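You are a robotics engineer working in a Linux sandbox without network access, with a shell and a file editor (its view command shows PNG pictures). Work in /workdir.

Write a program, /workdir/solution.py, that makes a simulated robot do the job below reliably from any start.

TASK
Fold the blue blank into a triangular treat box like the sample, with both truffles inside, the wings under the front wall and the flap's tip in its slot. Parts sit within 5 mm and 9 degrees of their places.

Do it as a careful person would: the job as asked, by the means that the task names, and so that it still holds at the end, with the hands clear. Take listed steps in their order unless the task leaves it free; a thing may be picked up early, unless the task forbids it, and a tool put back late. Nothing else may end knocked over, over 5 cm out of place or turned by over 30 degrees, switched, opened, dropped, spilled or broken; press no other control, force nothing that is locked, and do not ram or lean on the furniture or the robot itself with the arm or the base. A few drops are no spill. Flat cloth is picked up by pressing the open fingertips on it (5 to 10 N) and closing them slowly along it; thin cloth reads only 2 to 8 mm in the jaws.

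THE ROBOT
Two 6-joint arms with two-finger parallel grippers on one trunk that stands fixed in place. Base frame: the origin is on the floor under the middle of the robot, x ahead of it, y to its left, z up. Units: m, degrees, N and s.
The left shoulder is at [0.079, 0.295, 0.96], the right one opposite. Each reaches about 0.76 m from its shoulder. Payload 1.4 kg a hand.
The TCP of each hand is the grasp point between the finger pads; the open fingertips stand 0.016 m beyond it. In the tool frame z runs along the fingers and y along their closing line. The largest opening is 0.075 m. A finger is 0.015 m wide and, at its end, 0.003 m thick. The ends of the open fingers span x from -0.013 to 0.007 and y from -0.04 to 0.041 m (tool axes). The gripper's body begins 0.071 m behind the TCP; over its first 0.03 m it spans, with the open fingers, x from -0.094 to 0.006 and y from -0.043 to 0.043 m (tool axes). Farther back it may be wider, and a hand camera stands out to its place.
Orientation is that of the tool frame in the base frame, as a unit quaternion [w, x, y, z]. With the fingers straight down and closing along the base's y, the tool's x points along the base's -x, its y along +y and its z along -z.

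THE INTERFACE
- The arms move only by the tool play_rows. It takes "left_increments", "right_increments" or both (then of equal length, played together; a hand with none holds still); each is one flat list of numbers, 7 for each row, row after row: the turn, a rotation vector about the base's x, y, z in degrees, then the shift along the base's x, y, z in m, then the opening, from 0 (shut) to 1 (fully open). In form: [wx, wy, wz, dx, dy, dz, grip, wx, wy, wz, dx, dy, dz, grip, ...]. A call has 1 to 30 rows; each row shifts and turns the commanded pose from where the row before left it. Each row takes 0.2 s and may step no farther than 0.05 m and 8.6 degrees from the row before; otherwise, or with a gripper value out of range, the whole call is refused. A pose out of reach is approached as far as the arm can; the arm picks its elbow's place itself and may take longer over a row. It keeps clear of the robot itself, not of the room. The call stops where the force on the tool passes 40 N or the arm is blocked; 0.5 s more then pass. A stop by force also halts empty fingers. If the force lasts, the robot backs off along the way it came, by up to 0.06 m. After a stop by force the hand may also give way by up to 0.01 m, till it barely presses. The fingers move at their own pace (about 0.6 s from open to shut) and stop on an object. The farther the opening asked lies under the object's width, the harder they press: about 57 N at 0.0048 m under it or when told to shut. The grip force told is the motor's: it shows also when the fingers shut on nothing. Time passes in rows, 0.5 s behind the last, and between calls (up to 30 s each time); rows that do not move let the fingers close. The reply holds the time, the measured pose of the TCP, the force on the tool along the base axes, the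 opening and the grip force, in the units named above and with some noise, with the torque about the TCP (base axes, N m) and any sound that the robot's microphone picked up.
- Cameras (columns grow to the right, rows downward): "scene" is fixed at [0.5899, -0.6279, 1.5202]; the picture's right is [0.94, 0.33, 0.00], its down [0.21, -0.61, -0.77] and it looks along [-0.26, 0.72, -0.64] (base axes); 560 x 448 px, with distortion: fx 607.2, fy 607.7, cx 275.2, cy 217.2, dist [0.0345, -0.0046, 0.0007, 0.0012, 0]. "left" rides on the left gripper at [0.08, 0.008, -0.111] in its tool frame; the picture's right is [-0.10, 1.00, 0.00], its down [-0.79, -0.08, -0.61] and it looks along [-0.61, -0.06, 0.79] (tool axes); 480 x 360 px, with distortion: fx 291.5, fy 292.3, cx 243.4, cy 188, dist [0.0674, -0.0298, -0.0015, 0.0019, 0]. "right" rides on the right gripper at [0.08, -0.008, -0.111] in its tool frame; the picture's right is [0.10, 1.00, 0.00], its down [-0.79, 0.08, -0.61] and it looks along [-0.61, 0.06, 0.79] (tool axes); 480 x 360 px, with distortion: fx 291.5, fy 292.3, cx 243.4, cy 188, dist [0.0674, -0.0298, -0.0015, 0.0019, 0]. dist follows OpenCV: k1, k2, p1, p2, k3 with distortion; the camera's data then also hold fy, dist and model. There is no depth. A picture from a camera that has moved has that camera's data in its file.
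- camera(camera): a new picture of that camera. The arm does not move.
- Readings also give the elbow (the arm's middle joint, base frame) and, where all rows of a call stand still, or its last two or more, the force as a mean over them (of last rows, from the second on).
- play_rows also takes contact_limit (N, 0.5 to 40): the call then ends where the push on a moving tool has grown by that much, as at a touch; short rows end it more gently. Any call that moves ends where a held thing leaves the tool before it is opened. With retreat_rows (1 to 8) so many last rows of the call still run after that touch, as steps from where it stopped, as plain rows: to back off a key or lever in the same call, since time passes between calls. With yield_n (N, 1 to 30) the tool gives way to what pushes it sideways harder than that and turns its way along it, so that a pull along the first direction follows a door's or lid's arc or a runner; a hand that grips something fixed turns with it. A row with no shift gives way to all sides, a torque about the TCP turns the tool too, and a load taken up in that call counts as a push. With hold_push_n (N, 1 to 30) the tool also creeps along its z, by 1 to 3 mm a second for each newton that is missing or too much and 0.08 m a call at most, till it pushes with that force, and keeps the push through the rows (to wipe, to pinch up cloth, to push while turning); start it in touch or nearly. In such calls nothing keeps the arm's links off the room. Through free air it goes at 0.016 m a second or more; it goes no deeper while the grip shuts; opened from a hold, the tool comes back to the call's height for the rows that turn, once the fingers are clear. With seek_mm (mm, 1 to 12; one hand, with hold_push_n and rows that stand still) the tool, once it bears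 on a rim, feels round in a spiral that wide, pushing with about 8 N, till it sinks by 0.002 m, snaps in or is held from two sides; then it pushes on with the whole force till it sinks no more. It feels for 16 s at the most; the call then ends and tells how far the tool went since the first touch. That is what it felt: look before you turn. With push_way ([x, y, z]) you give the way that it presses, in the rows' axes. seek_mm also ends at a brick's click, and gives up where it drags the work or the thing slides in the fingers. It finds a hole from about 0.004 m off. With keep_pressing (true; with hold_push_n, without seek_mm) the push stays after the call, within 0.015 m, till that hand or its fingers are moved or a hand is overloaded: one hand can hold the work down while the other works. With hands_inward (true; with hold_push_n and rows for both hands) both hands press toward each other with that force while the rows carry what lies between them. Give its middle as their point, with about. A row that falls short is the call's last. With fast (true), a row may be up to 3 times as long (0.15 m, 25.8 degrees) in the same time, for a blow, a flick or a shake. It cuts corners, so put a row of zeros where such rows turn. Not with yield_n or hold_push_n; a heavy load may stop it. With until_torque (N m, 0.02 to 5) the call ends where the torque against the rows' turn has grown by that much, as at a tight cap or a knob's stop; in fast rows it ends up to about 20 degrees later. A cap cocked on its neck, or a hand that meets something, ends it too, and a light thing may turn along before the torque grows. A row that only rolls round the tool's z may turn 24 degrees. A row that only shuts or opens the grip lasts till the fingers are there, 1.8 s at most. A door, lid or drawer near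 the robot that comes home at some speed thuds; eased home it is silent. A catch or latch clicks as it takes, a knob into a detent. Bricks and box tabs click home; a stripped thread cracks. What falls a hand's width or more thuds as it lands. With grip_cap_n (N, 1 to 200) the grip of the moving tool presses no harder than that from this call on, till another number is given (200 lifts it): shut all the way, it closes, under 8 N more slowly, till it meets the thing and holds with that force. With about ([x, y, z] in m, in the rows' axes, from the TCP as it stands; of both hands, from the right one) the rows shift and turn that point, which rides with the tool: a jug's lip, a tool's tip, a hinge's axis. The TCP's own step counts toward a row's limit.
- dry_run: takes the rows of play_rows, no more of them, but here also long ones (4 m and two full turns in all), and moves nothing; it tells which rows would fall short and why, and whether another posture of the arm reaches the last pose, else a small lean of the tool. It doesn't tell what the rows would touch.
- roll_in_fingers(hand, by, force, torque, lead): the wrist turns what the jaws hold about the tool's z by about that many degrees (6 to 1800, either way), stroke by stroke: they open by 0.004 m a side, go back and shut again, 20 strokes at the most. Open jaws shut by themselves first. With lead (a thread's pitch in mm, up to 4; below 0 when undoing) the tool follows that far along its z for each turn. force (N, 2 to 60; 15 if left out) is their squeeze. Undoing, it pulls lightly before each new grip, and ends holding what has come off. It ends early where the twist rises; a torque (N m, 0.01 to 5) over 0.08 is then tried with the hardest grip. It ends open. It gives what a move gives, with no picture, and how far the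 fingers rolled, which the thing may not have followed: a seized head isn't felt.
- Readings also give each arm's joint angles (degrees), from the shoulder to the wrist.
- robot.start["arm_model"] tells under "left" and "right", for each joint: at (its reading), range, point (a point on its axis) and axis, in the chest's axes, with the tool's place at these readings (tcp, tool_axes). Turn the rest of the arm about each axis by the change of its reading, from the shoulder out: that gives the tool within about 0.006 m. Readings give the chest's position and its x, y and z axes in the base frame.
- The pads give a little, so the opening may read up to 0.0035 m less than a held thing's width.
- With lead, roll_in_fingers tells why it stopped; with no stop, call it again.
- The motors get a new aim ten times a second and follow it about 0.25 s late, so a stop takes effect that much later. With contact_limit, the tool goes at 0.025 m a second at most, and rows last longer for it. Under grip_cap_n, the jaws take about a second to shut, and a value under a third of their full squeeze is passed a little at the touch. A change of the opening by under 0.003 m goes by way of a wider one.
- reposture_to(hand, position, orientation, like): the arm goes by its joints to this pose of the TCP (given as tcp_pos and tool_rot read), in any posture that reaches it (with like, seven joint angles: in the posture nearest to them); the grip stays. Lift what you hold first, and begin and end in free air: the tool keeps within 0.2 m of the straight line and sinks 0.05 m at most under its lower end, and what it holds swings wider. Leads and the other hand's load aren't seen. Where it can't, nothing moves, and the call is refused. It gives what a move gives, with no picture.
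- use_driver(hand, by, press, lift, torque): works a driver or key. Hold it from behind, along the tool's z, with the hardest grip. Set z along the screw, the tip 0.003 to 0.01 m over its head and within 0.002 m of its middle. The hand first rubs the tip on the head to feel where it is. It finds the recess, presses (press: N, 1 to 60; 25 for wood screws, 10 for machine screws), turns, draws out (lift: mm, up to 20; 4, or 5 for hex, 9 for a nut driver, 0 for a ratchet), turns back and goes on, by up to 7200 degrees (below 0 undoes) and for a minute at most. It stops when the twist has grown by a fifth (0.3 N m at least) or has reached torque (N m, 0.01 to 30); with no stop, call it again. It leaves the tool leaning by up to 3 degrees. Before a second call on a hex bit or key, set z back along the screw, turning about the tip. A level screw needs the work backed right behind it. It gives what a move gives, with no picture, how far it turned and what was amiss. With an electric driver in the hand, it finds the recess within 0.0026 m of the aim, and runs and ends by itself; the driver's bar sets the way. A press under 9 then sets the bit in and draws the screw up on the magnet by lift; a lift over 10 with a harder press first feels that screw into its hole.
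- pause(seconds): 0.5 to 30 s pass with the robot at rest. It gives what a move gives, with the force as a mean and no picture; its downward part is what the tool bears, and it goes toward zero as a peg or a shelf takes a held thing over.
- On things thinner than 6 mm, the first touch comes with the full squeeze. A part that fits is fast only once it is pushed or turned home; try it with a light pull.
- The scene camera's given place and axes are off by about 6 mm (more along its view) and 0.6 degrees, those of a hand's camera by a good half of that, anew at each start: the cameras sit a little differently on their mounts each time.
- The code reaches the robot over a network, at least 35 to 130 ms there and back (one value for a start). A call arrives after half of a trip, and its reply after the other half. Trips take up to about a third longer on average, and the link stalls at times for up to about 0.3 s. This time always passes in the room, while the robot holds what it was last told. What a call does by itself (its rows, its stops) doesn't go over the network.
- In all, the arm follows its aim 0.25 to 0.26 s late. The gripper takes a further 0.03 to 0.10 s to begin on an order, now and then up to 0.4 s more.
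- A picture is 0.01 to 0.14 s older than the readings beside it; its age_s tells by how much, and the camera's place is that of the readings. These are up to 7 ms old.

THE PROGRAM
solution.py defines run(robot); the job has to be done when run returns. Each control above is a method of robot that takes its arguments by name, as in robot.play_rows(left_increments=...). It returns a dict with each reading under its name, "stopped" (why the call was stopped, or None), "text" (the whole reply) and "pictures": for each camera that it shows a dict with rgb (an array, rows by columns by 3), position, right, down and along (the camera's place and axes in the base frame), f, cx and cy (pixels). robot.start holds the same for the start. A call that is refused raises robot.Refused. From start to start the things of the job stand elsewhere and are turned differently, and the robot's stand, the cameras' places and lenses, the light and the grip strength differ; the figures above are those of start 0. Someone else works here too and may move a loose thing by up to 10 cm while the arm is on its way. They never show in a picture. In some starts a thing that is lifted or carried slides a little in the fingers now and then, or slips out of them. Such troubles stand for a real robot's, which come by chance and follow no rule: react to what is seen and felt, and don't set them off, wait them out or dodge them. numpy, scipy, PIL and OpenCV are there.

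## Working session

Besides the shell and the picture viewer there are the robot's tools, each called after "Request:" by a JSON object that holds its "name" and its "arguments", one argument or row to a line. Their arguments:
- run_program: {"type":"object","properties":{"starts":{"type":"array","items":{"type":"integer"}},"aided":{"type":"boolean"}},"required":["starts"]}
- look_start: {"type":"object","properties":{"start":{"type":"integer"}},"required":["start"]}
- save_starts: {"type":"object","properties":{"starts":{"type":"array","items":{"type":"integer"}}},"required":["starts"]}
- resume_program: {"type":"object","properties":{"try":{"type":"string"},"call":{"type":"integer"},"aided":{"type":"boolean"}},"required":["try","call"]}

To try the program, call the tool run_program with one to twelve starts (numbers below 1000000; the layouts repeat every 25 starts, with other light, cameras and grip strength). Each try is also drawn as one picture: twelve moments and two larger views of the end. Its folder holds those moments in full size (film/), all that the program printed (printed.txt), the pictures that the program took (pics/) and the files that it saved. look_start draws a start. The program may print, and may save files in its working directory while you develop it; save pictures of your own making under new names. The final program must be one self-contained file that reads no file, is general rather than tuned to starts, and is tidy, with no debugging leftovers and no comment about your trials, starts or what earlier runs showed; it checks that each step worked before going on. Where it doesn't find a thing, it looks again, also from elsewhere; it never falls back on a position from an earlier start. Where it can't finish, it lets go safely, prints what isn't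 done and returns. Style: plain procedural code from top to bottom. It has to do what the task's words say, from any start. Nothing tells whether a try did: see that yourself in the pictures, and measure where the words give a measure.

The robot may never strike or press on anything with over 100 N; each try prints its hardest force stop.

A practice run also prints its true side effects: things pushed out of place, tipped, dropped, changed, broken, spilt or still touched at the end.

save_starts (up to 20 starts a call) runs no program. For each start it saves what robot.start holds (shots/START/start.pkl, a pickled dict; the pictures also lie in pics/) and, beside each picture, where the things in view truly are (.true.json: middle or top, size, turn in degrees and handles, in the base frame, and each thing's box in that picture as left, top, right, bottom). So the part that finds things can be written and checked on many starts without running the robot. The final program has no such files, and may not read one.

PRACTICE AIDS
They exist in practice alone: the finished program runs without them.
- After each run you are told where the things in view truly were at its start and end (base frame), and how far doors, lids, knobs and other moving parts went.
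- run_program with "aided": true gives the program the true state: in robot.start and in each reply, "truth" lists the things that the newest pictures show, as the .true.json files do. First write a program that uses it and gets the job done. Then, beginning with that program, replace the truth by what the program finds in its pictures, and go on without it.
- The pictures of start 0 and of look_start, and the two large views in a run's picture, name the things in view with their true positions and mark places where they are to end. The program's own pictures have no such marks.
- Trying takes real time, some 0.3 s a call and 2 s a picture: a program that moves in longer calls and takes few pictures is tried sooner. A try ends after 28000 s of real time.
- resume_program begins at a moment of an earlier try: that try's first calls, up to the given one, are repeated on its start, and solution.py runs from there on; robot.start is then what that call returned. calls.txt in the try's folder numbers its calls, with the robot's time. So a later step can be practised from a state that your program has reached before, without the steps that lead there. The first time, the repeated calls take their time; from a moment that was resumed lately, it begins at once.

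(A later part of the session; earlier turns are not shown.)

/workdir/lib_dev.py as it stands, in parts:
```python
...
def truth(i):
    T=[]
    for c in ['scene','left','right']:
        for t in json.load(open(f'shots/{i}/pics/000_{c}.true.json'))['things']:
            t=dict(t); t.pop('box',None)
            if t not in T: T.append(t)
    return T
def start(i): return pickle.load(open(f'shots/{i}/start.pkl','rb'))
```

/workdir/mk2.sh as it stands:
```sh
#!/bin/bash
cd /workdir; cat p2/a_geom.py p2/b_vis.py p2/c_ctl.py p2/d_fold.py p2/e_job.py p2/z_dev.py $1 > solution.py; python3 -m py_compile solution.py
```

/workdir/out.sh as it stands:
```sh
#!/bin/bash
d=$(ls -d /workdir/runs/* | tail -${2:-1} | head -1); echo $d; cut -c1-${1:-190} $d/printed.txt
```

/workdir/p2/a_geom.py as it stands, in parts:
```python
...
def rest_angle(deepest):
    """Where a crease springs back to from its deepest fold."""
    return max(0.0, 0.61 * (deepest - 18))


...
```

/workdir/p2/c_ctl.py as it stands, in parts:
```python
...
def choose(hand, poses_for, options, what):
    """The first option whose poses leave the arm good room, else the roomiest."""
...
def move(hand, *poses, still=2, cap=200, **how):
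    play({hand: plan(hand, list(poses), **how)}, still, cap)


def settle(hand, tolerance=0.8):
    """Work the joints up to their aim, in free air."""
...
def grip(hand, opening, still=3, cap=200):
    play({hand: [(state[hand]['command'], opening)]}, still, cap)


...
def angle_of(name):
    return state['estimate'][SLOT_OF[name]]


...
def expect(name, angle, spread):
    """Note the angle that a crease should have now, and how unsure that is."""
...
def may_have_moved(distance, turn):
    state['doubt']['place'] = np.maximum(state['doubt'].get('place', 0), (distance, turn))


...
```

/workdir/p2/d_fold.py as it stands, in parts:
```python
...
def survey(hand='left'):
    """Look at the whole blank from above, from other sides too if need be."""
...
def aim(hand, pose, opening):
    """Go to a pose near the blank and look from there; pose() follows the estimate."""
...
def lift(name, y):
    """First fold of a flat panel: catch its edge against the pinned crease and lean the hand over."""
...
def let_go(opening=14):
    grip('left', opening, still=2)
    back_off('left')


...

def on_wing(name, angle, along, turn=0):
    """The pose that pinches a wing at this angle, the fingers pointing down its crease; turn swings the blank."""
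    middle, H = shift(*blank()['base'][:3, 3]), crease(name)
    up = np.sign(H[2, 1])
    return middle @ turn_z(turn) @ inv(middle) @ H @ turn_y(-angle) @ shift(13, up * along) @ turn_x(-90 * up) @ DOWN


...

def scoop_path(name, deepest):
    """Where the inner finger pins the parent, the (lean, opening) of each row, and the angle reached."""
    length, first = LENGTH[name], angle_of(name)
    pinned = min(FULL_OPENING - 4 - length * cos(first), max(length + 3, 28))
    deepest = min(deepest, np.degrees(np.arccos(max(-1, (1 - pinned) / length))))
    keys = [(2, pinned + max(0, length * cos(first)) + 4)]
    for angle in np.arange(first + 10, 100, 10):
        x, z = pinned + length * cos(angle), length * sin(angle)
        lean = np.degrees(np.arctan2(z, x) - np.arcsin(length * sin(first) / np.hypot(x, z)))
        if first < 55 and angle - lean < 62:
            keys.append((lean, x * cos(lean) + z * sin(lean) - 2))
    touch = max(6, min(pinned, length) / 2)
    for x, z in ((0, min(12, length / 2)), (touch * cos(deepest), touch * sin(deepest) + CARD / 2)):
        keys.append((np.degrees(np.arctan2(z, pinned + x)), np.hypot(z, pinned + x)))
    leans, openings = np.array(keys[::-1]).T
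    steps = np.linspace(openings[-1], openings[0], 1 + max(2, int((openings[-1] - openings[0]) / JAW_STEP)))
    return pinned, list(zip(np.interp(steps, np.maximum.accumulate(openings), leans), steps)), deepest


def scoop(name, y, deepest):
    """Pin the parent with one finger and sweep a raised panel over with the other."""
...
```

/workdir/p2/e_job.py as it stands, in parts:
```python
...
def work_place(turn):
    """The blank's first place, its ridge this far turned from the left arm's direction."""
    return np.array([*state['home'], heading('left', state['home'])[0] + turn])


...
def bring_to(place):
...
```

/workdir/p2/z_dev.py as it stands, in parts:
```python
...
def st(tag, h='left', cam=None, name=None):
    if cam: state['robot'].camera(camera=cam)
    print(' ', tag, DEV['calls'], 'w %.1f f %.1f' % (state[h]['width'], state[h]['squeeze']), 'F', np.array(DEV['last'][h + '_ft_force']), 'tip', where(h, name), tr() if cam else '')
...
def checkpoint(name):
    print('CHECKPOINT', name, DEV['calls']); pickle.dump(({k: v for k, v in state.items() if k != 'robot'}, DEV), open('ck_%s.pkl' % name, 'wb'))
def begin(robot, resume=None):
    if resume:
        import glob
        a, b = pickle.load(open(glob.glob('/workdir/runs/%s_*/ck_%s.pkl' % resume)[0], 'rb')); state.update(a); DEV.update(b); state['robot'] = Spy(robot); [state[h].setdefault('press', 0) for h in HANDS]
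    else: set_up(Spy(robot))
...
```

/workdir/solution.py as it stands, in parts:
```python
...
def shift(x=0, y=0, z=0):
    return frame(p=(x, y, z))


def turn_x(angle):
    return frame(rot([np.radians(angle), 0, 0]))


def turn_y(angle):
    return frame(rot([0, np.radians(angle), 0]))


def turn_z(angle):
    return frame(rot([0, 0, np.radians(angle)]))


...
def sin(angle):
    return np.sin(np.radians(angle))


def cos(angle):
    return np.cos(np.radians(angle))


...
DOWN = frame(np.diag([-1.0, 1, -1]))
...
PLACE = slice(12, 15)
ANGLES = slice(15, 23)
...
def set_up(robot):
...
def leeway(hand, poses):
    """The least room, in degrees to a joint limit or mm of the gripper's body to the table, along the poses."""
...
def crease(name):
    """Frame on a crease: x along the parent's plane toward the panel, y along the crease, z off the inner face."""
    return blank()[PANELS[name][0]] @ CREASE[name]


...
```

```bash
cd /workdir && cat e12.py show.py lib_dev.py mock2.py && ./out.sh | tail -30 && ls runs/039_start3 runs/039_start3/pics | head -120
```

```text
def run(robot):
    begin(robot, ('038', 'presented'))
    for n in ('left end', 'right end'):
        lift(n, 0); survey()
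    for n in ('left end', 'right end'):
        fold(n); survey()
    checkpoint('folded')
    for n in ('left end', 'right end') * 3:
        if angle_of(n) < 86:
            scoop(n, 0, 170); survey()
    checkpoint('ends')
    for n in ('right wing', 'left wing'):
        fold_wing(n); survey()
    checkpoint('wings')
import sys,glob,cv2,numpy as np
# show.py run_prefix cols scale idx...   (idx = index into pics after the start ones; negative ok)
run=sorted(glob.glob('runs/'+(sys.argv[1] if sys.argv[1]!='-' else '')+'*'))[-1]
f=[x for x in sorted(glob.glob(run+'/pics/*.png'),key=lambda x:int(x.split('/')[-1].split('_')[0])) if '/000_' not in x]
if len(sys.argv)==2: print(run,' '.join('%d:%s'%(i,x.split('/')[-1][:-4]) for i,x in enumerate(f))); sys.exit()
cols=int(sys.argv[2]); sc=float(sys.argv[3]); idx=[]
for a in sys.argv[4:]:
    if ':' in a: idx+=list(range(len(f)))[slice(*[int(x) if x else None for x in a.split(':')])]
    else: idx.append(int(a))
W,H=int(480*sc),int(360*sc); ims=[]
for i in idx:
    im=cv2.resize(cv2.imread(f[i]),(W,H),interpolation=cv2.INTER_CUBIC if sc>1 else cv2.INTER_AREA)
    cv2.putText(im,'%d %s'%(i,f[i].split('/')[-1][:-4]),(3,14),0,0.5,(0,255,255),1); ims.append(im)
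while len(ims)%cols: ims.append(ims[0]*0)
cv2.imwrite('a.png',np.vstack([np.hstack(ims[i:i+cols]) for i in range(0,len(ims),cols)]))
import pickle,json,numpy as np,glob
def truth(i):
    T=[]
    for c in ['scene','left','right']:
        for t in json.load(open(f'shots/{i}/pics/000_{c}.true.json'))['things']:
            t=dict(t); t.pop('box',None)
            if t not in T: T.append(t)
    return T
def start(i): return pickle.load(open(f'shots/{i}/start.pkl','rb'))
"""kinematic dry run of solution.py on the saved layouts: python mock2.py [starts]"""
import runpy,sys,numpy as np,io,contextlib
from lib_dev import *
g=runpy.run_path('solution.py'); G=g['run'].__globals__; S=G['state']
def play(rows_of,still=2,cap=0):
    G['DEV']['calls']+=1
    for h,rows in rows_of.items():
        a=S[h]; a['command'],a['opening']=rows[-1]; a['q']=a['aim'].copy(); a['width']=a['opening']; a['squeeze']=9; a['torque']=np.zeros(3); a['width']+=10*(cap==5)
def look(h): S['doubt']={}; S[h]['seen']=True; return True
ch=G['choose']
def choose(h,f,o,what):
    r=ch(h,f,o,what)
    if what!='a pose': print('%s:%s'%(what.replace('the ','')[:9],str(r).replace(' ','')),end=' ')
    return r
G.update(play=play,look=look,checkpoint=lambda n:None,st=lambda *a,**k:None,choose=choose)
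class R:
    Refused=RuntimeError
    def camera(s,camera): return {'pictures':s.start['pictures']}
for i in map(int,sys.argv[1:] or [17]):
    r=R(); r.start=start(i); S.clear(); G['DEV']['calls']=0; print('\n#',i,end=' ')
    try: g['run'](r); print('OK',G['DEV']['calls'],end='')
    except G['Trouble'] as e: print('TROUBLE',e,S['estimate'][12:15],[f.name+':'+f.line[:30] for f in __import__('traceback').extract_tb(e.__traceback__)[2:-1]],end='')
print()
  scooped 101 w 30.4 f 0.0 F [ 2.6 -0.1  6.3] tip [-38.3  -0.2   6.1] T 501 76 52 Rend=155 Lend=85
Ll 105 True 144/145  j [ 2.4  1.3 -1.2] [500  82  52] T 499 74 52 Rend=85 Lend=84 
Ll 107 True 141/145  j [-0.9 -0.9 -0.3] [500  82  52] T 499 74 52 Rend=85 Lend=84 
  pinned 61 reach 170 113 w 70.8 f 0.1 F [ 1.3 -1.5 11.2] tip [-28.2  -1.4  -1.9] 
  scooped 115 w 34.0 f 2.9 F [-6.8  0.6 10.1] tip [-44.4  -1.9   0.8] T 498 72 52 Rend=85 Lend=167 Lwing=-9
Ll 119 True 133/136  j [-4.2 -0.4  0.9] [503  84  53] T 500 75 52 Rend=84 Lend=93 
Ll 121 True 119/123  j [-0.3 -0.3  0.3] [502  84  52] T 500 75 52 Rend=84 Lend=93 
  pinned 61 reach 170 127 w 70.8 f 0.1 F [-1.9  2.6 10.6] tip [-25.6   0.4   0.6] 
  scooped 129 w 33.6 f 1.0 F [ 6.  -2.3  8.5] tip [-43.3  -0.3   3.1] T 502 77 52 Rend=166 Lend=93 Rwing=-4
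Ll 133 True 133/136  j [ 4.7  1.7 -0.4] [502  81  53] T 500 74 52 Rend=92 Lend=93 
CHECKPOINT ends 133
Ll 135 True 95/95  j [-2.7  0.9  0.2] [502  81  52] T 500 74 52 Rend=92 Lend=93 
  around 138 w 16.4 f 0.1 F [-7.   2.1  0.5] tip [14.1  7.9  0.1] T 500 74 52 Rend=92 Lend=93
  pinched 140 w 0.2 f 47.8 F [-3.1  2.1  0.9] tip [14.5  7.9  0.5] T 502 76 52 Rend=92 Lend=93
  rolled 142 w 0.2 f 48.3 F [ 4.7 -3.3  2.2] tip [-20.5  23.   23.8] T 481 126 18 t25 front=25 Rend=120 Lend=93 Rwing=45
Ll 147 False   j [0. 0. 0.] [502  81  52] T 505 117 10 front=10 Rend=92 Lend=92 Rwing=22 ERR front-8 Rwing+51
Ll 149 False 32/100 x2 j [0. 0. 0.] [502  81  52] T 505 117 10 front=10 Rend=92 Lend=92 Rwing=22 ERR front-8 Rwing+51
Ll 151 False 21/119 x2 j [0. 0. 0.] [502  81  52] T 505 117 10 front=10 Rend=92 Lend=92 Rwing=22 ERR front-8 Rwing+51
Ll 153 False   j [0. 0. 0.] [502  81  52] T 505 117 10 front=10 Rend=92 Lend=92 Rwing=22 ERR front-8 Rwing+51
Traceback (most recent call last):
  File "solution.py", line 1031, in run
    fold_wing(n); survey()
                  ~~~~~~^^
  File "solution.py", line 670, in survey
    raise Trouble('the blank is not to be seen')
<run_path>.Trouble: the blank is not to be seen
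runs/039_start3:
calls.txt
ck_ends.pkl
ck_folded.pkl
film
film.png
fit_018.jpg
fit_031.jpg
fit_033.jpg
fit_047.jpg
fit_049.jpg
fit_063.jpg
fit_065.jpg
fit_077.jpg
fit_079.jpg
fit_091.jpg
fit_093.jpg
fit_105.jpg
fit_107.jpg
fit_119.jpg
fit_121.jpg
fit_133.jpg
fit_135.jpg
fit_149.jpg
fit_151.jpg
look_018.pkl
look_031.pkl
look_033.pkl
look_047.pkl
look_049.pkl
look_063.pkl
look_065.pkl
look_077.pkl
look_079.pkl
look_091.pkl
look_093.pkl
look_105.pkl
look_107.pkl
look_119.pkl
look_121.pkl
look_133.pkl
look_135.pkl
look_147.pkl
look_149.pkl
look_151.pkl
look_153.pkl
pics
printed.txt
solution.py

runs/039_start3/pics:
022_left.json
022_left.png
025_left.json
025_left.png
036_left.json
036_left.png
041_left.json
041_left.png
044_left.json
044_left.png
056_left.json
056_left.png
061_left.json
061_left.png
064_left.json
064_left.png
070_left.json
070_left.png
072_left.json
072_left.png
075_left.json
075_left.png
081_left.json
081_left.png
083_left.json
083_left.png
087_left.json
087_left.png
089_left.json
089_left.png
092_left.json
092_left.png
098_left.json
098_left.png
100_left.json
100_left.png
109_left.json
109_left.png
114_left.json
114_left.png
116_left.json
116_left.png
126_left.json
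126_left.png
130_left.json
130_left.png
132_left.json
132_left.png
142_left.json
142_left.png
146_left.json
146_left.png
148_left.json
148_left.png
157_left.json
157_left.png
162_left.json
162_left.png
164_left.json
164_left.png
167_left.json
167_left.png
170_left.json
170_left.png
172_left.json
172_left.png
178_left.json
178_left.png
180_left.json
```

View /workdir/start0/pics/000_scene.png

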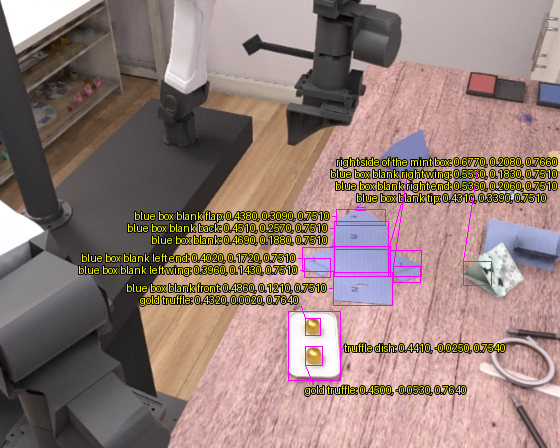

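```bash
cd /workdir && python show.py 039 && python show.py 039 3 1 -9:-3
```

```text
runs/039_start3 0:022_left 1:025_left 2:036_left 3:041_left 4:044_left 5:056_left 6:061_left 7:064_left 8:070_left 9:072_left 10:075_left 11:081_left 12:083_left 13:087_left 14:089_left 15:092_left 16:098_left 17:100_left 18:109_left 19:114_left 20:116_left 21:126_left 22:130_left 23:132_left 24:142_left 25:146_left 26:148_left 27:157_left 28:162_left 29:164_left 30:167_left 31:170_left 32:172_left 33:178_left 34:180_left 35:182_left 36:184_left
```

View /workdir/a.png

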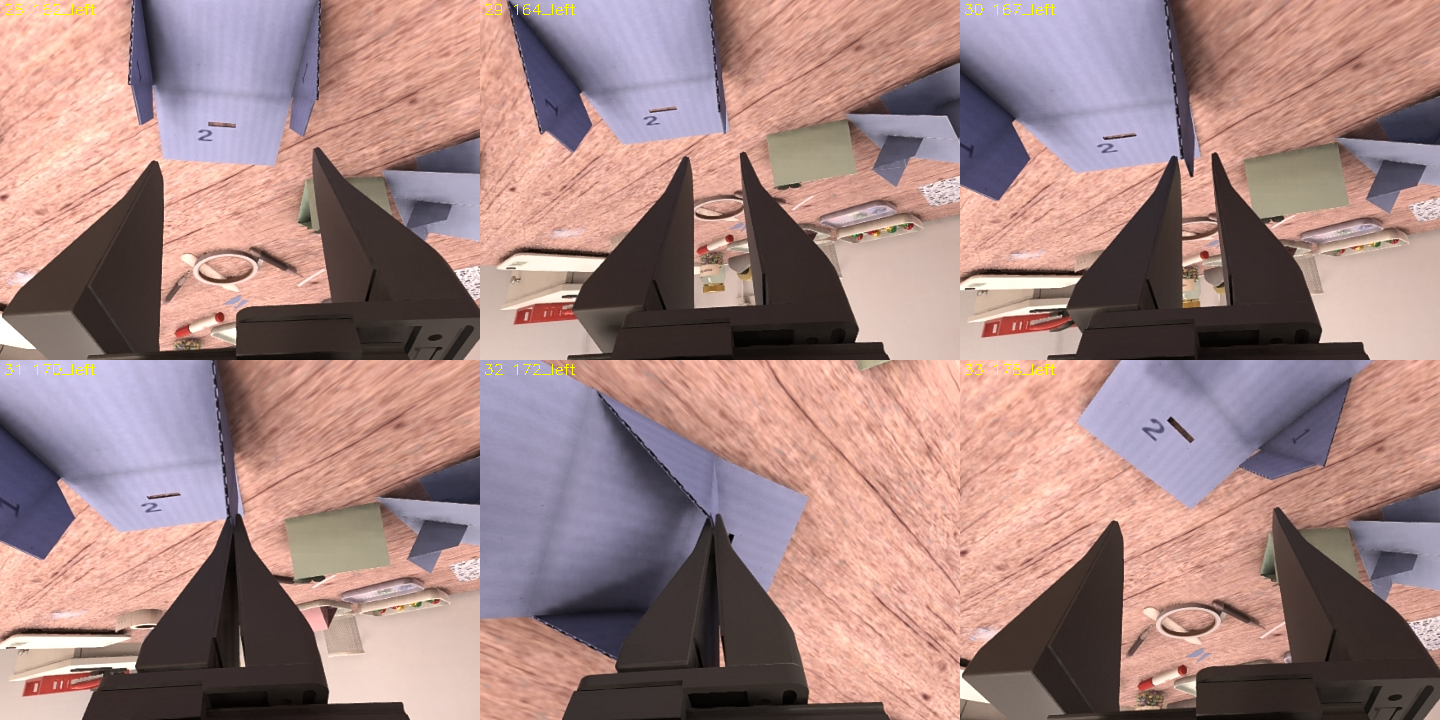

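```bash
cd /workdir
python - <<'E'
from lib_dev import *
for t in truth(3):
    if 'blank' in t['name'] or 'sample' in t['name'] or 'truffle' in t['name']: print(t)
E
cat > an8.py <<'E'
import runpy,numpy as np
from lib_dev import *
g=runpy.run_path('solution.py'); G=g['run'].__globals__; S=G['state']; globals().update({k:v for k,v in G.items() if not k.startswith('__') and k!='start'})
class R: start=start(3)
set_up(R())
def onw(name,angle,along,slant):
    H=crease(name); up=np.sign(H[2,1])
    return H@turn_y(-angle)@shift(14,up*along)@turn_z(-up*slant)@turn_x(-90*up)@DOWN
for name in ('right wing','left wing'):
  for r in (420,480,540):
    for slant in (-15,0,15,30):
        out=[]
        for psi in (-10,10,30,50,70,80,90,100,110,120):
            S['estimate'][PLACE]=(60+r*cos(-25),300+r*sin(-25),psi-25); S['estimate'][ANGLES]=[0,0,0,0,90,90,0,0]
            best=0
            for deep in range(150,90,-5):
                if leeway('left',[onw(name,0,50,slant)]+[onw(name,a,9,slant) for a in np.linspace(0,deep,12)])>4: best=deep;break
            out.append('%d:%3d'%(psi,best))
        print(name[0],r,'%3d'%slant,' '.join(out))
E
python an8.py
```

```text
{'name': 'blue box blank', 'centre': [0.49, 0.089, 0.751], 'size': [0.1, 0.07, 0.002], 'yaw': 5.0, 'tilt': 0, 'foot_top_z': [0.75, 0.751]}
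{'name': 'gold truffle', 'centre': [0.424, -0.15, 0.764], 'size': [0.025, 0.025, 0.02], 'yaw': -84.0, 'tilt': 0, 'foot_top_z': [0.754, 0.773]}
{'name': 'gold truffle', 'centre': [0.43, -0.208, 0.764], 'size': [0.025, 0.025, 0.02], 'yaw': -84.0, 'tilt': 0, 'foot_top_z': [0.754, 0.773]}
{'name': 'finished sample box', 'centre': [0.481, 0.365, 0.782], 'size': [0.1, 0.072, 0.064], 'yaw': -120.0, 'tilt': 0, 'foot_top_z': [0.75, 0.813]}
{'name': 'blue box blank tip', 'centre': [0.476, 0.244, 0.751], 'moves': 'turns', 'axis': [1.0, 0.09, 0.0], 'pivot': [0.477, 0.24, 0.751], 'now': 0.0, 'shut_open': [90.0, 0.0]}
{'name': 'blue box blank flap', 'centre': [0.479, 0.213, 0.751], 'moves': 'turns', 'axis': [1.0, 0.09, 0.0], 'pivot': [0.481, 0.196, 0.751], 'now': 0.0, 'shut_open': [120.0, 0.0]}
{'name': 'blue box blank back', 'centre': [0.484, 0.16, 0.751], 'moves': 'turns', 'axis': [1.0, 0.09, 0.0], 'pivot': [0.487, 0.124, 0.751], 'now': 0.0, 'shut_open': [120.0, 0.0]}
{'name': 'blue box blank left end', 'centre': [0.421, 0.083, 0.751], 'moves': 'turns', 'axis': [-0.09, 1.0, 0.0], 'pivot': [0.44, 0.085, 0.751], 'now': 0.0, 'shut_open': [90.0, 0.0]}
{'name': 'truffle dish', 'centre': [0.427, -0.179, 0.754], 'size': [0.13, 0.08, 0.008], 'yaw': -84.0, 'tilt': 0, 'foot_top_z': [0.75, 0.758]}
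r 420 -15 -10:  0 10:  0 30:  0 50:  0 70:  0 80: 95 90:105 100:115 110:130 120:140
r 420   0 -10:  0 10:  0 30:  0 50:  0 70:  0 80:100 90:110 100:125 110:135 120:145
r 420  15 -10:  0 10:  0 30:  0 50:  0 70:100 80:105 90:115 100:125 110:140 120:150
r 420  30 -10:  0 10:  0 30:  0 50:  0 70:100 80:110 90:115 100:115 110:115 120:115
r 480 -15 -10:  0 10:  0 30:  0 50:  0 70:  0 80: 95 90:105 100:115 110:130 120:140
r 480   0 -10:  0 10:  0 30:  0 50:  0 70:  0 80:100 90:110 100:125 110:135 120:145
r 480  15 -10:  0 10:  0 30:  0 50:  0 70: 95 80:105 90:115 100:125 110:135 120:145
r 480  30 -10:  0 10:  0 30:  0 50:  0 70:  0 80:  0 90:  0 100:  0 110:  0 120:  0
r 540 -15 -10:  0 10:  0 30:  0 50:  0 70:  0 80: 95 90:105 100:115 110:130 120:140
r 540   0 -10:  0 10:  0 30:  0 50:  0 70:  0 80:100 90:110 100:120 110:135 120:145
r 540  15 -10:  0 10:  0 30:  0 50:  0 70:  0 80:  0 90:  0 100:  0 110:  0 120:  0
r 540  30 -10:  0 10:  0 30:  0 50:  0 70:  0 80:  0 90:  0 100:  0 110:  0 120:  0
l 420 -15 -10:  0 10:150 30:150 50:150 70:130 80:115 90:105 100: 95 110:  0 120:  0
l 420   0 -10:150 10:150 30:150 50:150 70:135 80:125 90:110 100:100 110:  0 120:  0
l 420  15 -10:  0 10:150 30:150 50:150 70:140 80:125 90:115 100:105 110:100 120:  0
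l 420  30 -10:  0 10:  0 30:  0 50:115 70:115 80:115 90:115 100:110 110:100 120:  0
l 480 -15 -10:  0 10:150 30:150 50:150 70:130 80:115 90:105 100: 95 110:  0 120:  0
l 480   0 -10:100 10:150 30:150 50:150 70:135 80:125 90:110 100:100 110:  0 120:  0
l 480  15 -10:  0 10:  0 30:150 50:150 70:135 80:125 90:115 100:105 110: 95 120:  0
l 480  30 -10:  0 10:  0 30:  0 50:  0 70:  0 80:  0 90:  0 100:  0 110:  0 120:  0
l 540 -15 -10:  0 10:150 30:150 50:150 70:130 80:115 90:105 100: 95 110:  0 120:  0
l 540   0 -10:  0 10:  0 30:150 50:150 70:135 80:120 90:110 100:100 110:  0 120:  0
l 540  15 -10:  0 10:  0 30:  0 50:  0 70:  0 80:  0 90:  0 100:  0 110:  0 120:  0
l 540  30 -10:  0 10:  0 30:  0 50:  0 70:  0 80:  0 90:  0 100:  0 110:  0 120:  0
```

```bash
cd /workdir && python - <<'E'
import re
s=open('p2/d_fold.py').read()
a=s.index("def on_wing("); b=s.index("def scoop_path")
s=s[:a]+'''def on_wing(name, angle, along=10):
    """The pose that pinches a wing at this angle, the fingers pointing down its crease."""
    H = crease(name)
    up = np.sign(H[2, 1])
    return H @ turn_y(-angle) @ shift(14, up * along) @ turn_x(-90 * up) @ DOWN


def fold_wing(name):
    """Pinch the wing of a standing end and roll it inward, pressing the blank on the table so that it stays."""
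    def poses(deepest):
        return [on_wing(name, angle_of(name), 50)] + [on_wing(name, a) for a in np.linspace(angle_of(name), deepest, 18)]
    deepest = choose('left', poses, (148, 142, 136, 130), 'the ' + name)
    aim('left', lambda: on_wing(name, angle_of(name), 55), 24)
    path = poses(deepest)[1:]
    move('left', path[0] @ shift(z=-22), path[0], opening=16, step=10)
    settle('left', 1.5)
    st('around', cam='left', name=name)
    grip('left', 0)
    move('left', *path[:11], press=8, turn=8, still=1)
    st('half', cam='left', name=name)
    move('left', *path[11:], press=8, turn=8, still=3)
    st('rolled %d' % deepest, cam='left', name=name)
    move('left', *[on_wing(name, a) for a in np.linspace(deepest, rest_angle(deepest), 9)], press=8, turn=8, still=0)
    move('left', on_wing(name, rest_angle(deepest)), still=1)
    let_go(9)
    expect(name, rest_angle(deepest), 10)
    may_have_moved(15, 10)


'''+s[b:]
open('p2/d_fold.py','w').write(s)
E
cat > e14.py <<'E'
def run(robot):
    begin(robot, ('039', 'ends'))
    bring_to(work_place(126))
    checkpoint('c1')
    fold_wing('right wing'); survey()
    checkpoint('w1')
    bring_to(work_place(30))
    checkpoint('c2')
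    fold_wing('left wing'); survey()
    checkpoint('wings')
E
./mk2.sh e14.py; sed -n 1,3p runs/039_start3/calls.txt; grep -n "^133\|^ *133" runs/039_start3/calls.txt | cut -c1-100
```

```text
1 4.8 s play_rows
2 4.8 s camera
3 7.7 s play_rows
133:133 220.7 s camera
```

Request:
{"name": "resume_program", "arguments": {
  "try": "runs/039_start3",
  "call": 133,
  "aided": true
}}

```text
start 3: the program ran to its end; ended at 325 s after 61 calls; force stops 0; side effects: none; picture: runs/040_start3/film.png
truly, at the start (base frame, m): blue box blank middle [0.49, 0.089, 0.751], turned 5.0 degrees; gold truffle middle [0.424, -0.15, 0.764], turned -84.0 degrees; gold truffle middle [0.43, -0.208, 0.764], turned -84.0 degrees; ruler middle [0.42, -0.58, 0.751], turned -10.0 degrees; finished sample box middle [0.481, 0.365, 0.782], turned -120.0 degrees; blue box blank tip middle [0.476, 0.244, 0.751], turned to 0.0 degrees (shut 90.0, open 0.0); kitchen scale tare button middle [0.604, -0.615, 0.769], slid to -0.0 (shut 0.0, open 0.002); blue box blank flap middle [0.479, 0.213, 0.751], turned to 0.0 degrees (shut 120.0, open 0.0); long blue card offcut middle [0.611, 0.371, 0.75], its own corners [[0.585, 0.423, 0.75], [0.61, 0.332, 0.75], [0.636, 0.356, 0.75], [0.636, 0.356, 0.75]], 100% lying open; blue box blank back middle [0.484, 0.16, 0.751], turned to 0.0 degrees (shut 120.0, open 0.0); kitchen scale middle [0.69, -0.56, 0.759], turned -90.0 degrees; blue box blank left end middle [0.421, 0.083, 0.751], turned to 0.0 degrees (shut 90.0, open 0.0); truffle dish middle [0.427, -0.179, 0.754], turned -84.0 degrees
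truly, at the end (base frame, m): blue box blank middle [0.492, 0.087, 0.751], turned 7.0 degrees; gold truffle middle [0.424, -0.15, 0.764], turned -84.0 degrees; gold truffle middle [0.43, -0.208, 0.764], turned -84.0 degrees; blue box blank right wing middle [0.533, 0.072, 0.779], turned to 69.0 degrees (shut 90.0, open 0.0); blue box blank right end middle [0.541, 0.093, 0.77], turned to 91.7 degrees (shut 90.0, open 0.0); blue box blank left wing middle [0.454, 0.062, 0.78], turned to 73.2 degrees (shut 90.0, open 0.0); blue box blank left end middle [0.442, 0.081, 0.77], turned to 88.8 degrees (shut 90.0, open 0.0); blue box blank front middle [0.5, 0.019, 0.751], turned to 1.0 degrees (shut 120.0, open 0.0); blue box blank back middle [0.483, 0.158, 0.751], turned to 0.7 degrees (shut 120.0, open 0.0); blue box blank flap middle [0.476, 0.21, 0.752], turned to -0.0 degrees (shut 120.0, open 0.0); base of the mint box middle [0.673, 0.093, 0.774], turned to -0.0 degrees (shut 0.0, open 19.0); front of the mint box middle [0.696, 0.071, 0.78], turned to -0.0 degrees (shut 0.0, open 19.0); blue box blank tip middle [0.472, 0.241, 0.752], turned to -0.0 degrees (shut 90.0, open 0.0); right front gusset of the mint box middle [0.697, 0.045, 0.767], turned to 0.0 degrees (shut 0.0, open -90.0); right back gusset of the mint box middle [0.693, 0.048, 0.75], turned to -0.1 degrees (shut 0.0, open 90.0); lid flap of the mint box middle [0.709, 0.066, 0.77], turned to -0.0 degrees (shut 0.0, open 130.0)
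truly, parts that move: blue box blank tip turns from 90 (shut) to 0 (open) degrees: 0 at the start, 0 to 0 on the way, -0 at the end; kitchen scale tare button slides from 0 (shut) to 2 (open) mm: -0 at the start, -0 to -0 on the way, -0 at the end; blue box blank flap turns from 120 (shut) to 0 (open) degrees: 0 at the start, 0 to 0 on the way, -0 at the end; blue box blank back turns from 120 (shut) to 0 (open) degrees: 0 at the start, 0 to 1 on the way, 0.7 at the end; blue box blank left end turns from 90 (shut) to 0 (open) degrees: 0 at the start, 0 to 167.4 on the way, 88.8 at the end; blue box blank front turns from 120 (shut) to 0 (open) degrees: -0 at the start, -0 to 1.4 on the way, 1 at the end; blue box blank right end turns from 90 (shut) to 0 (open) degrees: 0 at the start, 0 to 166.2 on the way, 91.7 at the end; blue box blank left wing turns from 90 (shut) to 0 (open) degrees: -0 at the start, -8.8 to 133 on the way, 73.2 at the end
Ll 135 True 98/101  j [0.1 0.5 0.4] [502  81  53] T 500 74 52 Rend=92 Lend=93 
  around 140 w 12.4 f 0.0 F [-2.9  2.4 -0.6] tip [ -1.8 -12.2  31.3] T 500 74 52 Rend=92 Lend=93
  pinched 142 w 0.4 f 51.0 F [-0.5  0.8 -0.6] tip [ -1.9 -11.1  31.9] T 500 73 51 Rend=92 Lend=93
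Ll 147 True 96/114  j [-0.6  0.9 -0.5] [494  97 100] T 492 87 99 Rend=92 Lend=88 ERR Lend+5
CHECKPOINT c1 147
Ll 149 True 82/100  j [-0.5  0.2 -0.8] [493  96 101] T 492 87 99 Rend=92 Lend=88 ERR Lend+5
  around 152 w 15.6 f 0.1 F [-5.8  2.8  1.2] tip [14.7 10.4  0.5] T 492 87 99 Rend=92 Lend=88
  half 155 w 0.2 f 50.6 F [ 4.6 -3.8  5.4] tip [-2.5 10.  15.8] T 492 88 99 Rend=92 Lend=88 Rwing=87
  rolled 148 157 w 0.6 f 51.0 F [ 3.9 -3.2  3.8] tip [-5.5 10.8 19.5] T 488 81 82 t3 Rend=92 Lend=88 Rwing=125
Ll 163 True 105/121  j [ 3.1 -5.1  0.3] [491  95  93] T 489 87 92 Rend=92 Lend=88 Rwing=69 ERR Lend+4 Rwing+10
CHECKPOINT w1 163
Ll 165 True 90/91 x2 j [ 1.9  1.  -0.3] [491  95  93] T 489 87 92 Rend=92 Lend=88 Rwing=69 ERR Rwing+5
  around 168 w 13.2 f 0.0 F [-6.1  4.1  1.1] tip [  1.8 -11.7  32.6] T 489 87 92 Rend=92 Lend=88 Rwing=69
  pinched 170 w 0.4 f 50.6 F [ 5.1 -5.4  0. ] tip [  1.7 -10.4  34. ] T 491 81 91 Rend=92 Lend=92 Rwing=69
Ll 175 True 102/103  j [1.7 3.  1. ] [491  93   4] T 490 84 4 Rend=92 Lend=89 Rwing=69 ERR Rwing+5
CHECKPOINT c2 175
Ll 177 True 74/78  j [-1.1 -1.5  0.8] [492  93   4] T 490 84 4 Rend=92 Lend=89 Rwing=69 ERR Rwing+5
  around 183 w 16.0 f 0.0 F [ 6.5 -1.9 -1.6] tip [13.7 -9.3 -0.7] T 490 84 4 Rend=92 Lend=89 Rwing=69
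  half 186 w 0.2 f 51.2 F [0.4 0.  8. ] tip [-4.  -9.  12.1] T 490 85 3 Rend=92 Lend=88 Rwing=69 Lwing=87
  rolled 148 188 w 0.4 f 51.1 F [ 4.4 -2.4  5.1] tip [-8.9 -9.5 15.2] T 494 86 12 t2 Rend=92 Lend=88 Rwing=69 Lwing=133
Ll 194 True 98/99  j [-1.8 -3.  -0.7] [493  95   7] T 492 87 7 Rend=92 Lend=89 Rwing=69 Lwing=73 ERR Rwing+5 Lwing+6
CHECKPOINT wings 194
```

```bash
cd /workdir && python show.py 040 && python show.py 040 4 0.8 3 6 7 8 11 16 17 18
```

```text
runs/040_start3 0:164_left 1:166_left 2:172_left 3:174_left 4:180_left 5:182_left 6:185_left 7:189_left 8:191_left 9:198_left 10:200_left 11:203_left 12:205_left 13:211_left 14:213_left 15:220_left 16:223_left 17:225_left 18:232_left
```

View /workdir/a.png

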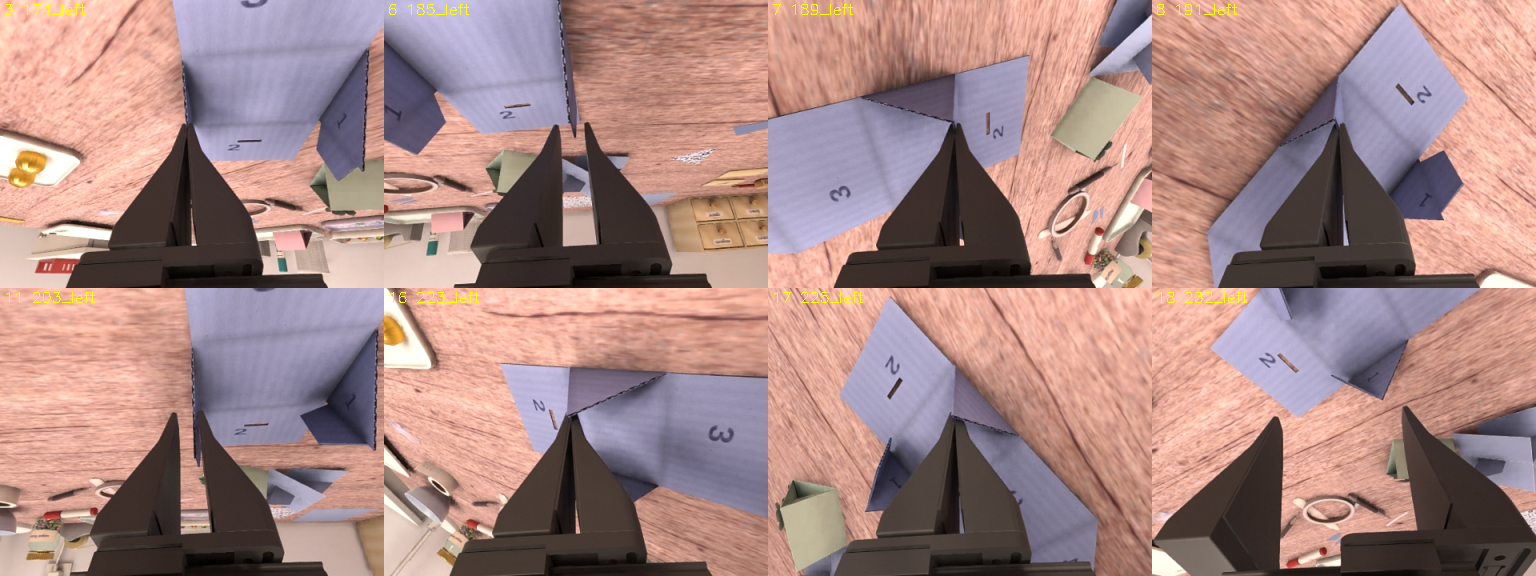

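```bash
cd /workdir
cat > e15.py <<'E'
def run(robot):
    begin(robot, ('040', 'wings'))
    bring_to(work_place(3))
    checkpoint('c3')
    lift('tip', 0); survey()
    checkpoint('tip1')
    scoop('tip', 0, 178); survey()
    checkpoint('tip2')
    lift('flap', 0); survey()
    checkpoint('flap1')
E
./mk2.sh e15.py
```

```text
(no output)
```

Request:
{"name": "resume_program", "arguments": {
  "try": "runs/040_start3",
  "call": 194,
  "aided": true
}}

```text
start 3: the program ran to its end; ended at 422 s after 61 calls; force stops 0; side effects: none; picture: runs/041_start3/film.png
truly, at the start (base frame, m): blue box blank middle [0.49, 0.089, 0.751], turned 5.0 degrees; gold truffle middle [0.424, -0.15, 0.764], turned -84.0 degrees; gold truffle middle [0.43, -0.208, 0.764], turned -84.0 degrees; ruler middle [0.42, -0.58, 0.751], turned -10.0 degrees; finished sample box middle [0.481, 0.365, 0.782], turned -120.0 degrees; blue box blank tip middle [0.476, 0.244, 0.751], turned to 0.0 degrees (shut 90.0, open 0.0); kitchen scale tare button middle [0.604, -0.615, 0.769], slid to -0.0 (shut 0.0, open 0.002); blue box blank flap middle [0.479, 0.213, 0.751], turned to 0.0 degrees (shut 120.0, open 0.0); long blue card offcut middle [0.611, 0.371, 0.75], its own corners [[0.585, 0.423, 0.75], [0.61, 0.332, 0.75], [0.636, 0.356, 0.75], [0.636, 0.356, 0.75]], 100% lying open; blue box blank back middle [0.484, 0.16, 0.751], turned to 0.0 degrees (shut 120.0, open 0.0); kitchen scale middle [0.69, -0.56, 0.759], turned -90.0 degrees; blue box blank left end middle [0.421, 0.083, 0.751], turned to 0.0 degrees (shut 90.0, open 0.0); truffle dish middle [0.427, -0.179, 0.754], turned -84.0 degrees
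truly, at the end (base frame, m): blue box blank middle [0.478, 0.073, 0.751], turned -32.0 degrees; gold truffle middle [0.424, -0.15, 0.764], turned -84.0 degrees; gold truffle middle [0.43, -0.208, 0.764], turned -84.0 degrees; blue box blank right wing middle [0.501, 0.035, 0.78], turned to 68.9 degrees (shut 90.0, open 0.0); blue box blank right end middle [0.521, 0.047, 0.77], turned to 90.8 degrees (shut 90.0, open 0.0); blue box blank left wing middle [0.433, 0.077, 0.78], turned to 73.0 degrees (shut 90.0, open 0.0); blue box blank left end middle [0.436, 0.1, 0.77], turned to 89.2 degrees (shut 90.0, open 0.0); blue box blank back middle [0.516, 0.134, 0.751], turned to -0.0 degrees (shut 120.0, open 0.0); blue box blank front middle [0.442, 0.014, 0.751], turned to 0.8 degrees (shut 120.0, open 0.0); blue box blank flap middle [0.544, 0.179, 0.751], turned to 0.4 degrees (shut 120.0, open 0.0); blue box blank tip middle [0.56, 0.205, 0.751], turned to 0.6 degrees (shut 90.0, open 0.0); base of the mint box middle [0.673, 0.093, 0.774], turned to -0.0 degrees (shut 0.0, open 19.0); front of the mint box middle [0.696, 0.071, 0.78], turned to -0.0 degrees (shut 0.0, open 19.0); right front gusset of the mint box middle [0.697, 0.045, 0.767], turned to 0.0 degrees (shut 0.0, open -90.0); right back gusset of the mint box middle [0.693, 0.048, 0.75], turned to -0.1 degrees (shut 0.0, open 90.0); lid flap of the mint box middle [0.709, 0.066, 0.77], turned to -0.0 degrees (shut 0.0, open 130.0)
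truly, parts that move: blue box blank tip turns from 90 (shut) to 0 (open) degrees: 0 at the start, 0 to 2.8 on the way, 0.6 at the end; kitchen scale tare button slides from 0 (shut) to 2 (open) mm: -0 at the start, -0 to -0 on the way, -0 at the end; blue box blank flap turns from 120 (shut) to 0 (open) degrees: 0 at the start, -0.1 to 0.4 on the way, 0.4 at the end; blue box blank back turns from 120 (shut) to 0 (open) degrees: 0 at the start, -0.3 to 1 on the way, -0 at the end; blue box blank left end turns from 90 (shut) to 0 (open) degrees: 0 at the start, 0 to 93.3 on the way, 89.2 at the end; blue box blank right wing turns from 90 (shut) to 0 (open) degrees: -1 at the start, -1 to 124.6 on the way, 68.9 at the end; blue box blank left wing turns from 90 (shut) to 0 (open) degrees: 0.1 at the start, -0.4 to 133 on the way, 73 at the end; blue box blank right end turns from 90 (shut) to 0 (open) degrees: 92 at the start, 90.8 to 92.5 on the way, 90.8 at the end
Ll 196 True 78/80  j [-0.3 -1.5  0.2] [493  96   7] T 492 87 7 Rend=92 Lend=89 Rwing=69 Lwing=73 ERR Rwing+5 Lwing+7
  around 200 w 11.6 f 0.1 F [-4.7  2.6  1.4] tip [  0.7 -11.7  32.4] T 492 87 7 Rend=92 Lend=89 Rwing=69 Lwing=73
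  pinched 202 w 0.4 f 51.2 F [-1.   1.3  1.4] tip [-0.6 -9.7 33. ] T 496 86 7 Rend=92 Lend=88 Rwing=69 Lwing=73
Ll 207 True 110/110  j [-0.4  4.   0.7] [491  94 -23] T 490 85 -23 Rend=92 Lend=89 Rwing=69 Lwing=73 ERR Rwing+5 Lwing+7
CHECKPOINT c3 207
Ll 209 True 101/101  j [ 3.1 -0.9 -0.3] [489  94 -23] T 490 85 -23 Rend=92 Lend=89 Rwing=69 Lwing=73 ERR Rwing+5 Lwing+7
  down 0.0 0.74 215 w 44.8 f 0.0 F [ 4.5 -0.1 21.3] tip [-10.8  -1.4  -3.1] 
  down -0.4 0.44 216 w 44.8 f 0.0 F [-0.6  0.2 17.7] tip [-9.3 -0.6 -2.9] 
  down -0.6 0.49 217 w 44.8 f 0.1 F [ 0.6  0.2 16.1] tip [-10.8  -1.1  -2.6] 
  down -0.8 0.57 218 w 44.8 f 0.1 F [-4.4  0.7 19. ] tip [-9.5 -0.5 -3.6] 
  down -1.1 0.40 219 w 44.8 f 0.1 F [ 1.4  0.9 15.8] tip [-10.8  -1.2  -2.4] 
  caught 220 w 31.8 f 8.8 F [ 1.8  0.2 14.3] tip [-9.5 -0.8 -2.5] 
  leaned 222 w 29.6 f 0.1 F [ 3.6  0.5 17.1] tip [-13.1  -1.2   1.9] T 488 83 -23 Rend=92 Lend=89 Rwing=69 Lwing=73
Ll 226 True 97/97  j [0.1 3.6 0.2] [487  92 -23] T 488 83 -23 Rend=92 Lend=89 Rwing=69 Lwing=73 ERR tip+33 Rwing+6 Lwing+7
CHECKPOINT tip1 226
Ll 228 True 93/94  j [ 1.8 -1.6  0.1] [486  93 -23] T 488 83 -23 Rend=92 Lend=89 Rwing=69 Lwing=73 ERR tip+7 Rwing+6 Lwing+7
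  pinned 28 reach 178 234 w 40.8 f 0.1 F [ 1.4 -0.7 12.7] tip [-8.6  1.8  0. ] 
  scooped 236 w 22.0 f 0.1 F [-7.6  2.1 10.1] tip [-15.7   1.9   0.2] T 489 85 -23 Rend=92 Lend=89 Rwing=69 Lwing=73
Ll 240 True 103/103  j [-0.7  0.6 -0.3] [486  92 -23] T 488 82 -23 Rend=92 Lend=89 Rwing=69 Lwing=73 ERR tip+97 Rwing+6 Lwing+7
CHECKPOINT tip2 240
Ll 242 True 100/105 x2 j [0.3 2.1 0.2] [487  91 -23] T 488 82 -23 Rend=92 Lend=89 Rwing=69 Lwing=73 ERR tip+26 Rwing+6 Lwing+7
  down 0.0 -0.09 248 w 50.8 f 0.0 F [ 0.2 -0.9 21.6] tip [23.2  2.9 -2.3] 
  caught 249 w 46.2 f 6.0 F [ 3.4 -2.3 21.3] tip [23.6  2.8 -2.1] 
  leaned 251 w 36.4 f 0.1 F [-5.2  4.2 22.9] tip [ 4.8  1.2 12.4] T 488 83 -23 Rend=91 Lend=89 Rwing=69 Lwing=73
Ll 255 True 101/104  j [ 1.6 12.8 -2. ] [482  85 -31] T 478 73 -32 Rend=91 Lend=89 Rwing=69 Lwing=73 ERR tip+24 Rwing+6 Lwing+7
CHECKPOINT flap1 255
```

```bash
cd /workdir && python show.py 041 && python show.py 041 3 1 4:13 2>&1 | tail -1
```

```text
runs/041_start3 0:233_left 1:235_left 2:240_left 3:242_left 4:247_left 5:250_left 6:264_left 7:268_left 8:270_left 9:279_left 10:283_left 11:285_left 12:295_left 13:299_left
```

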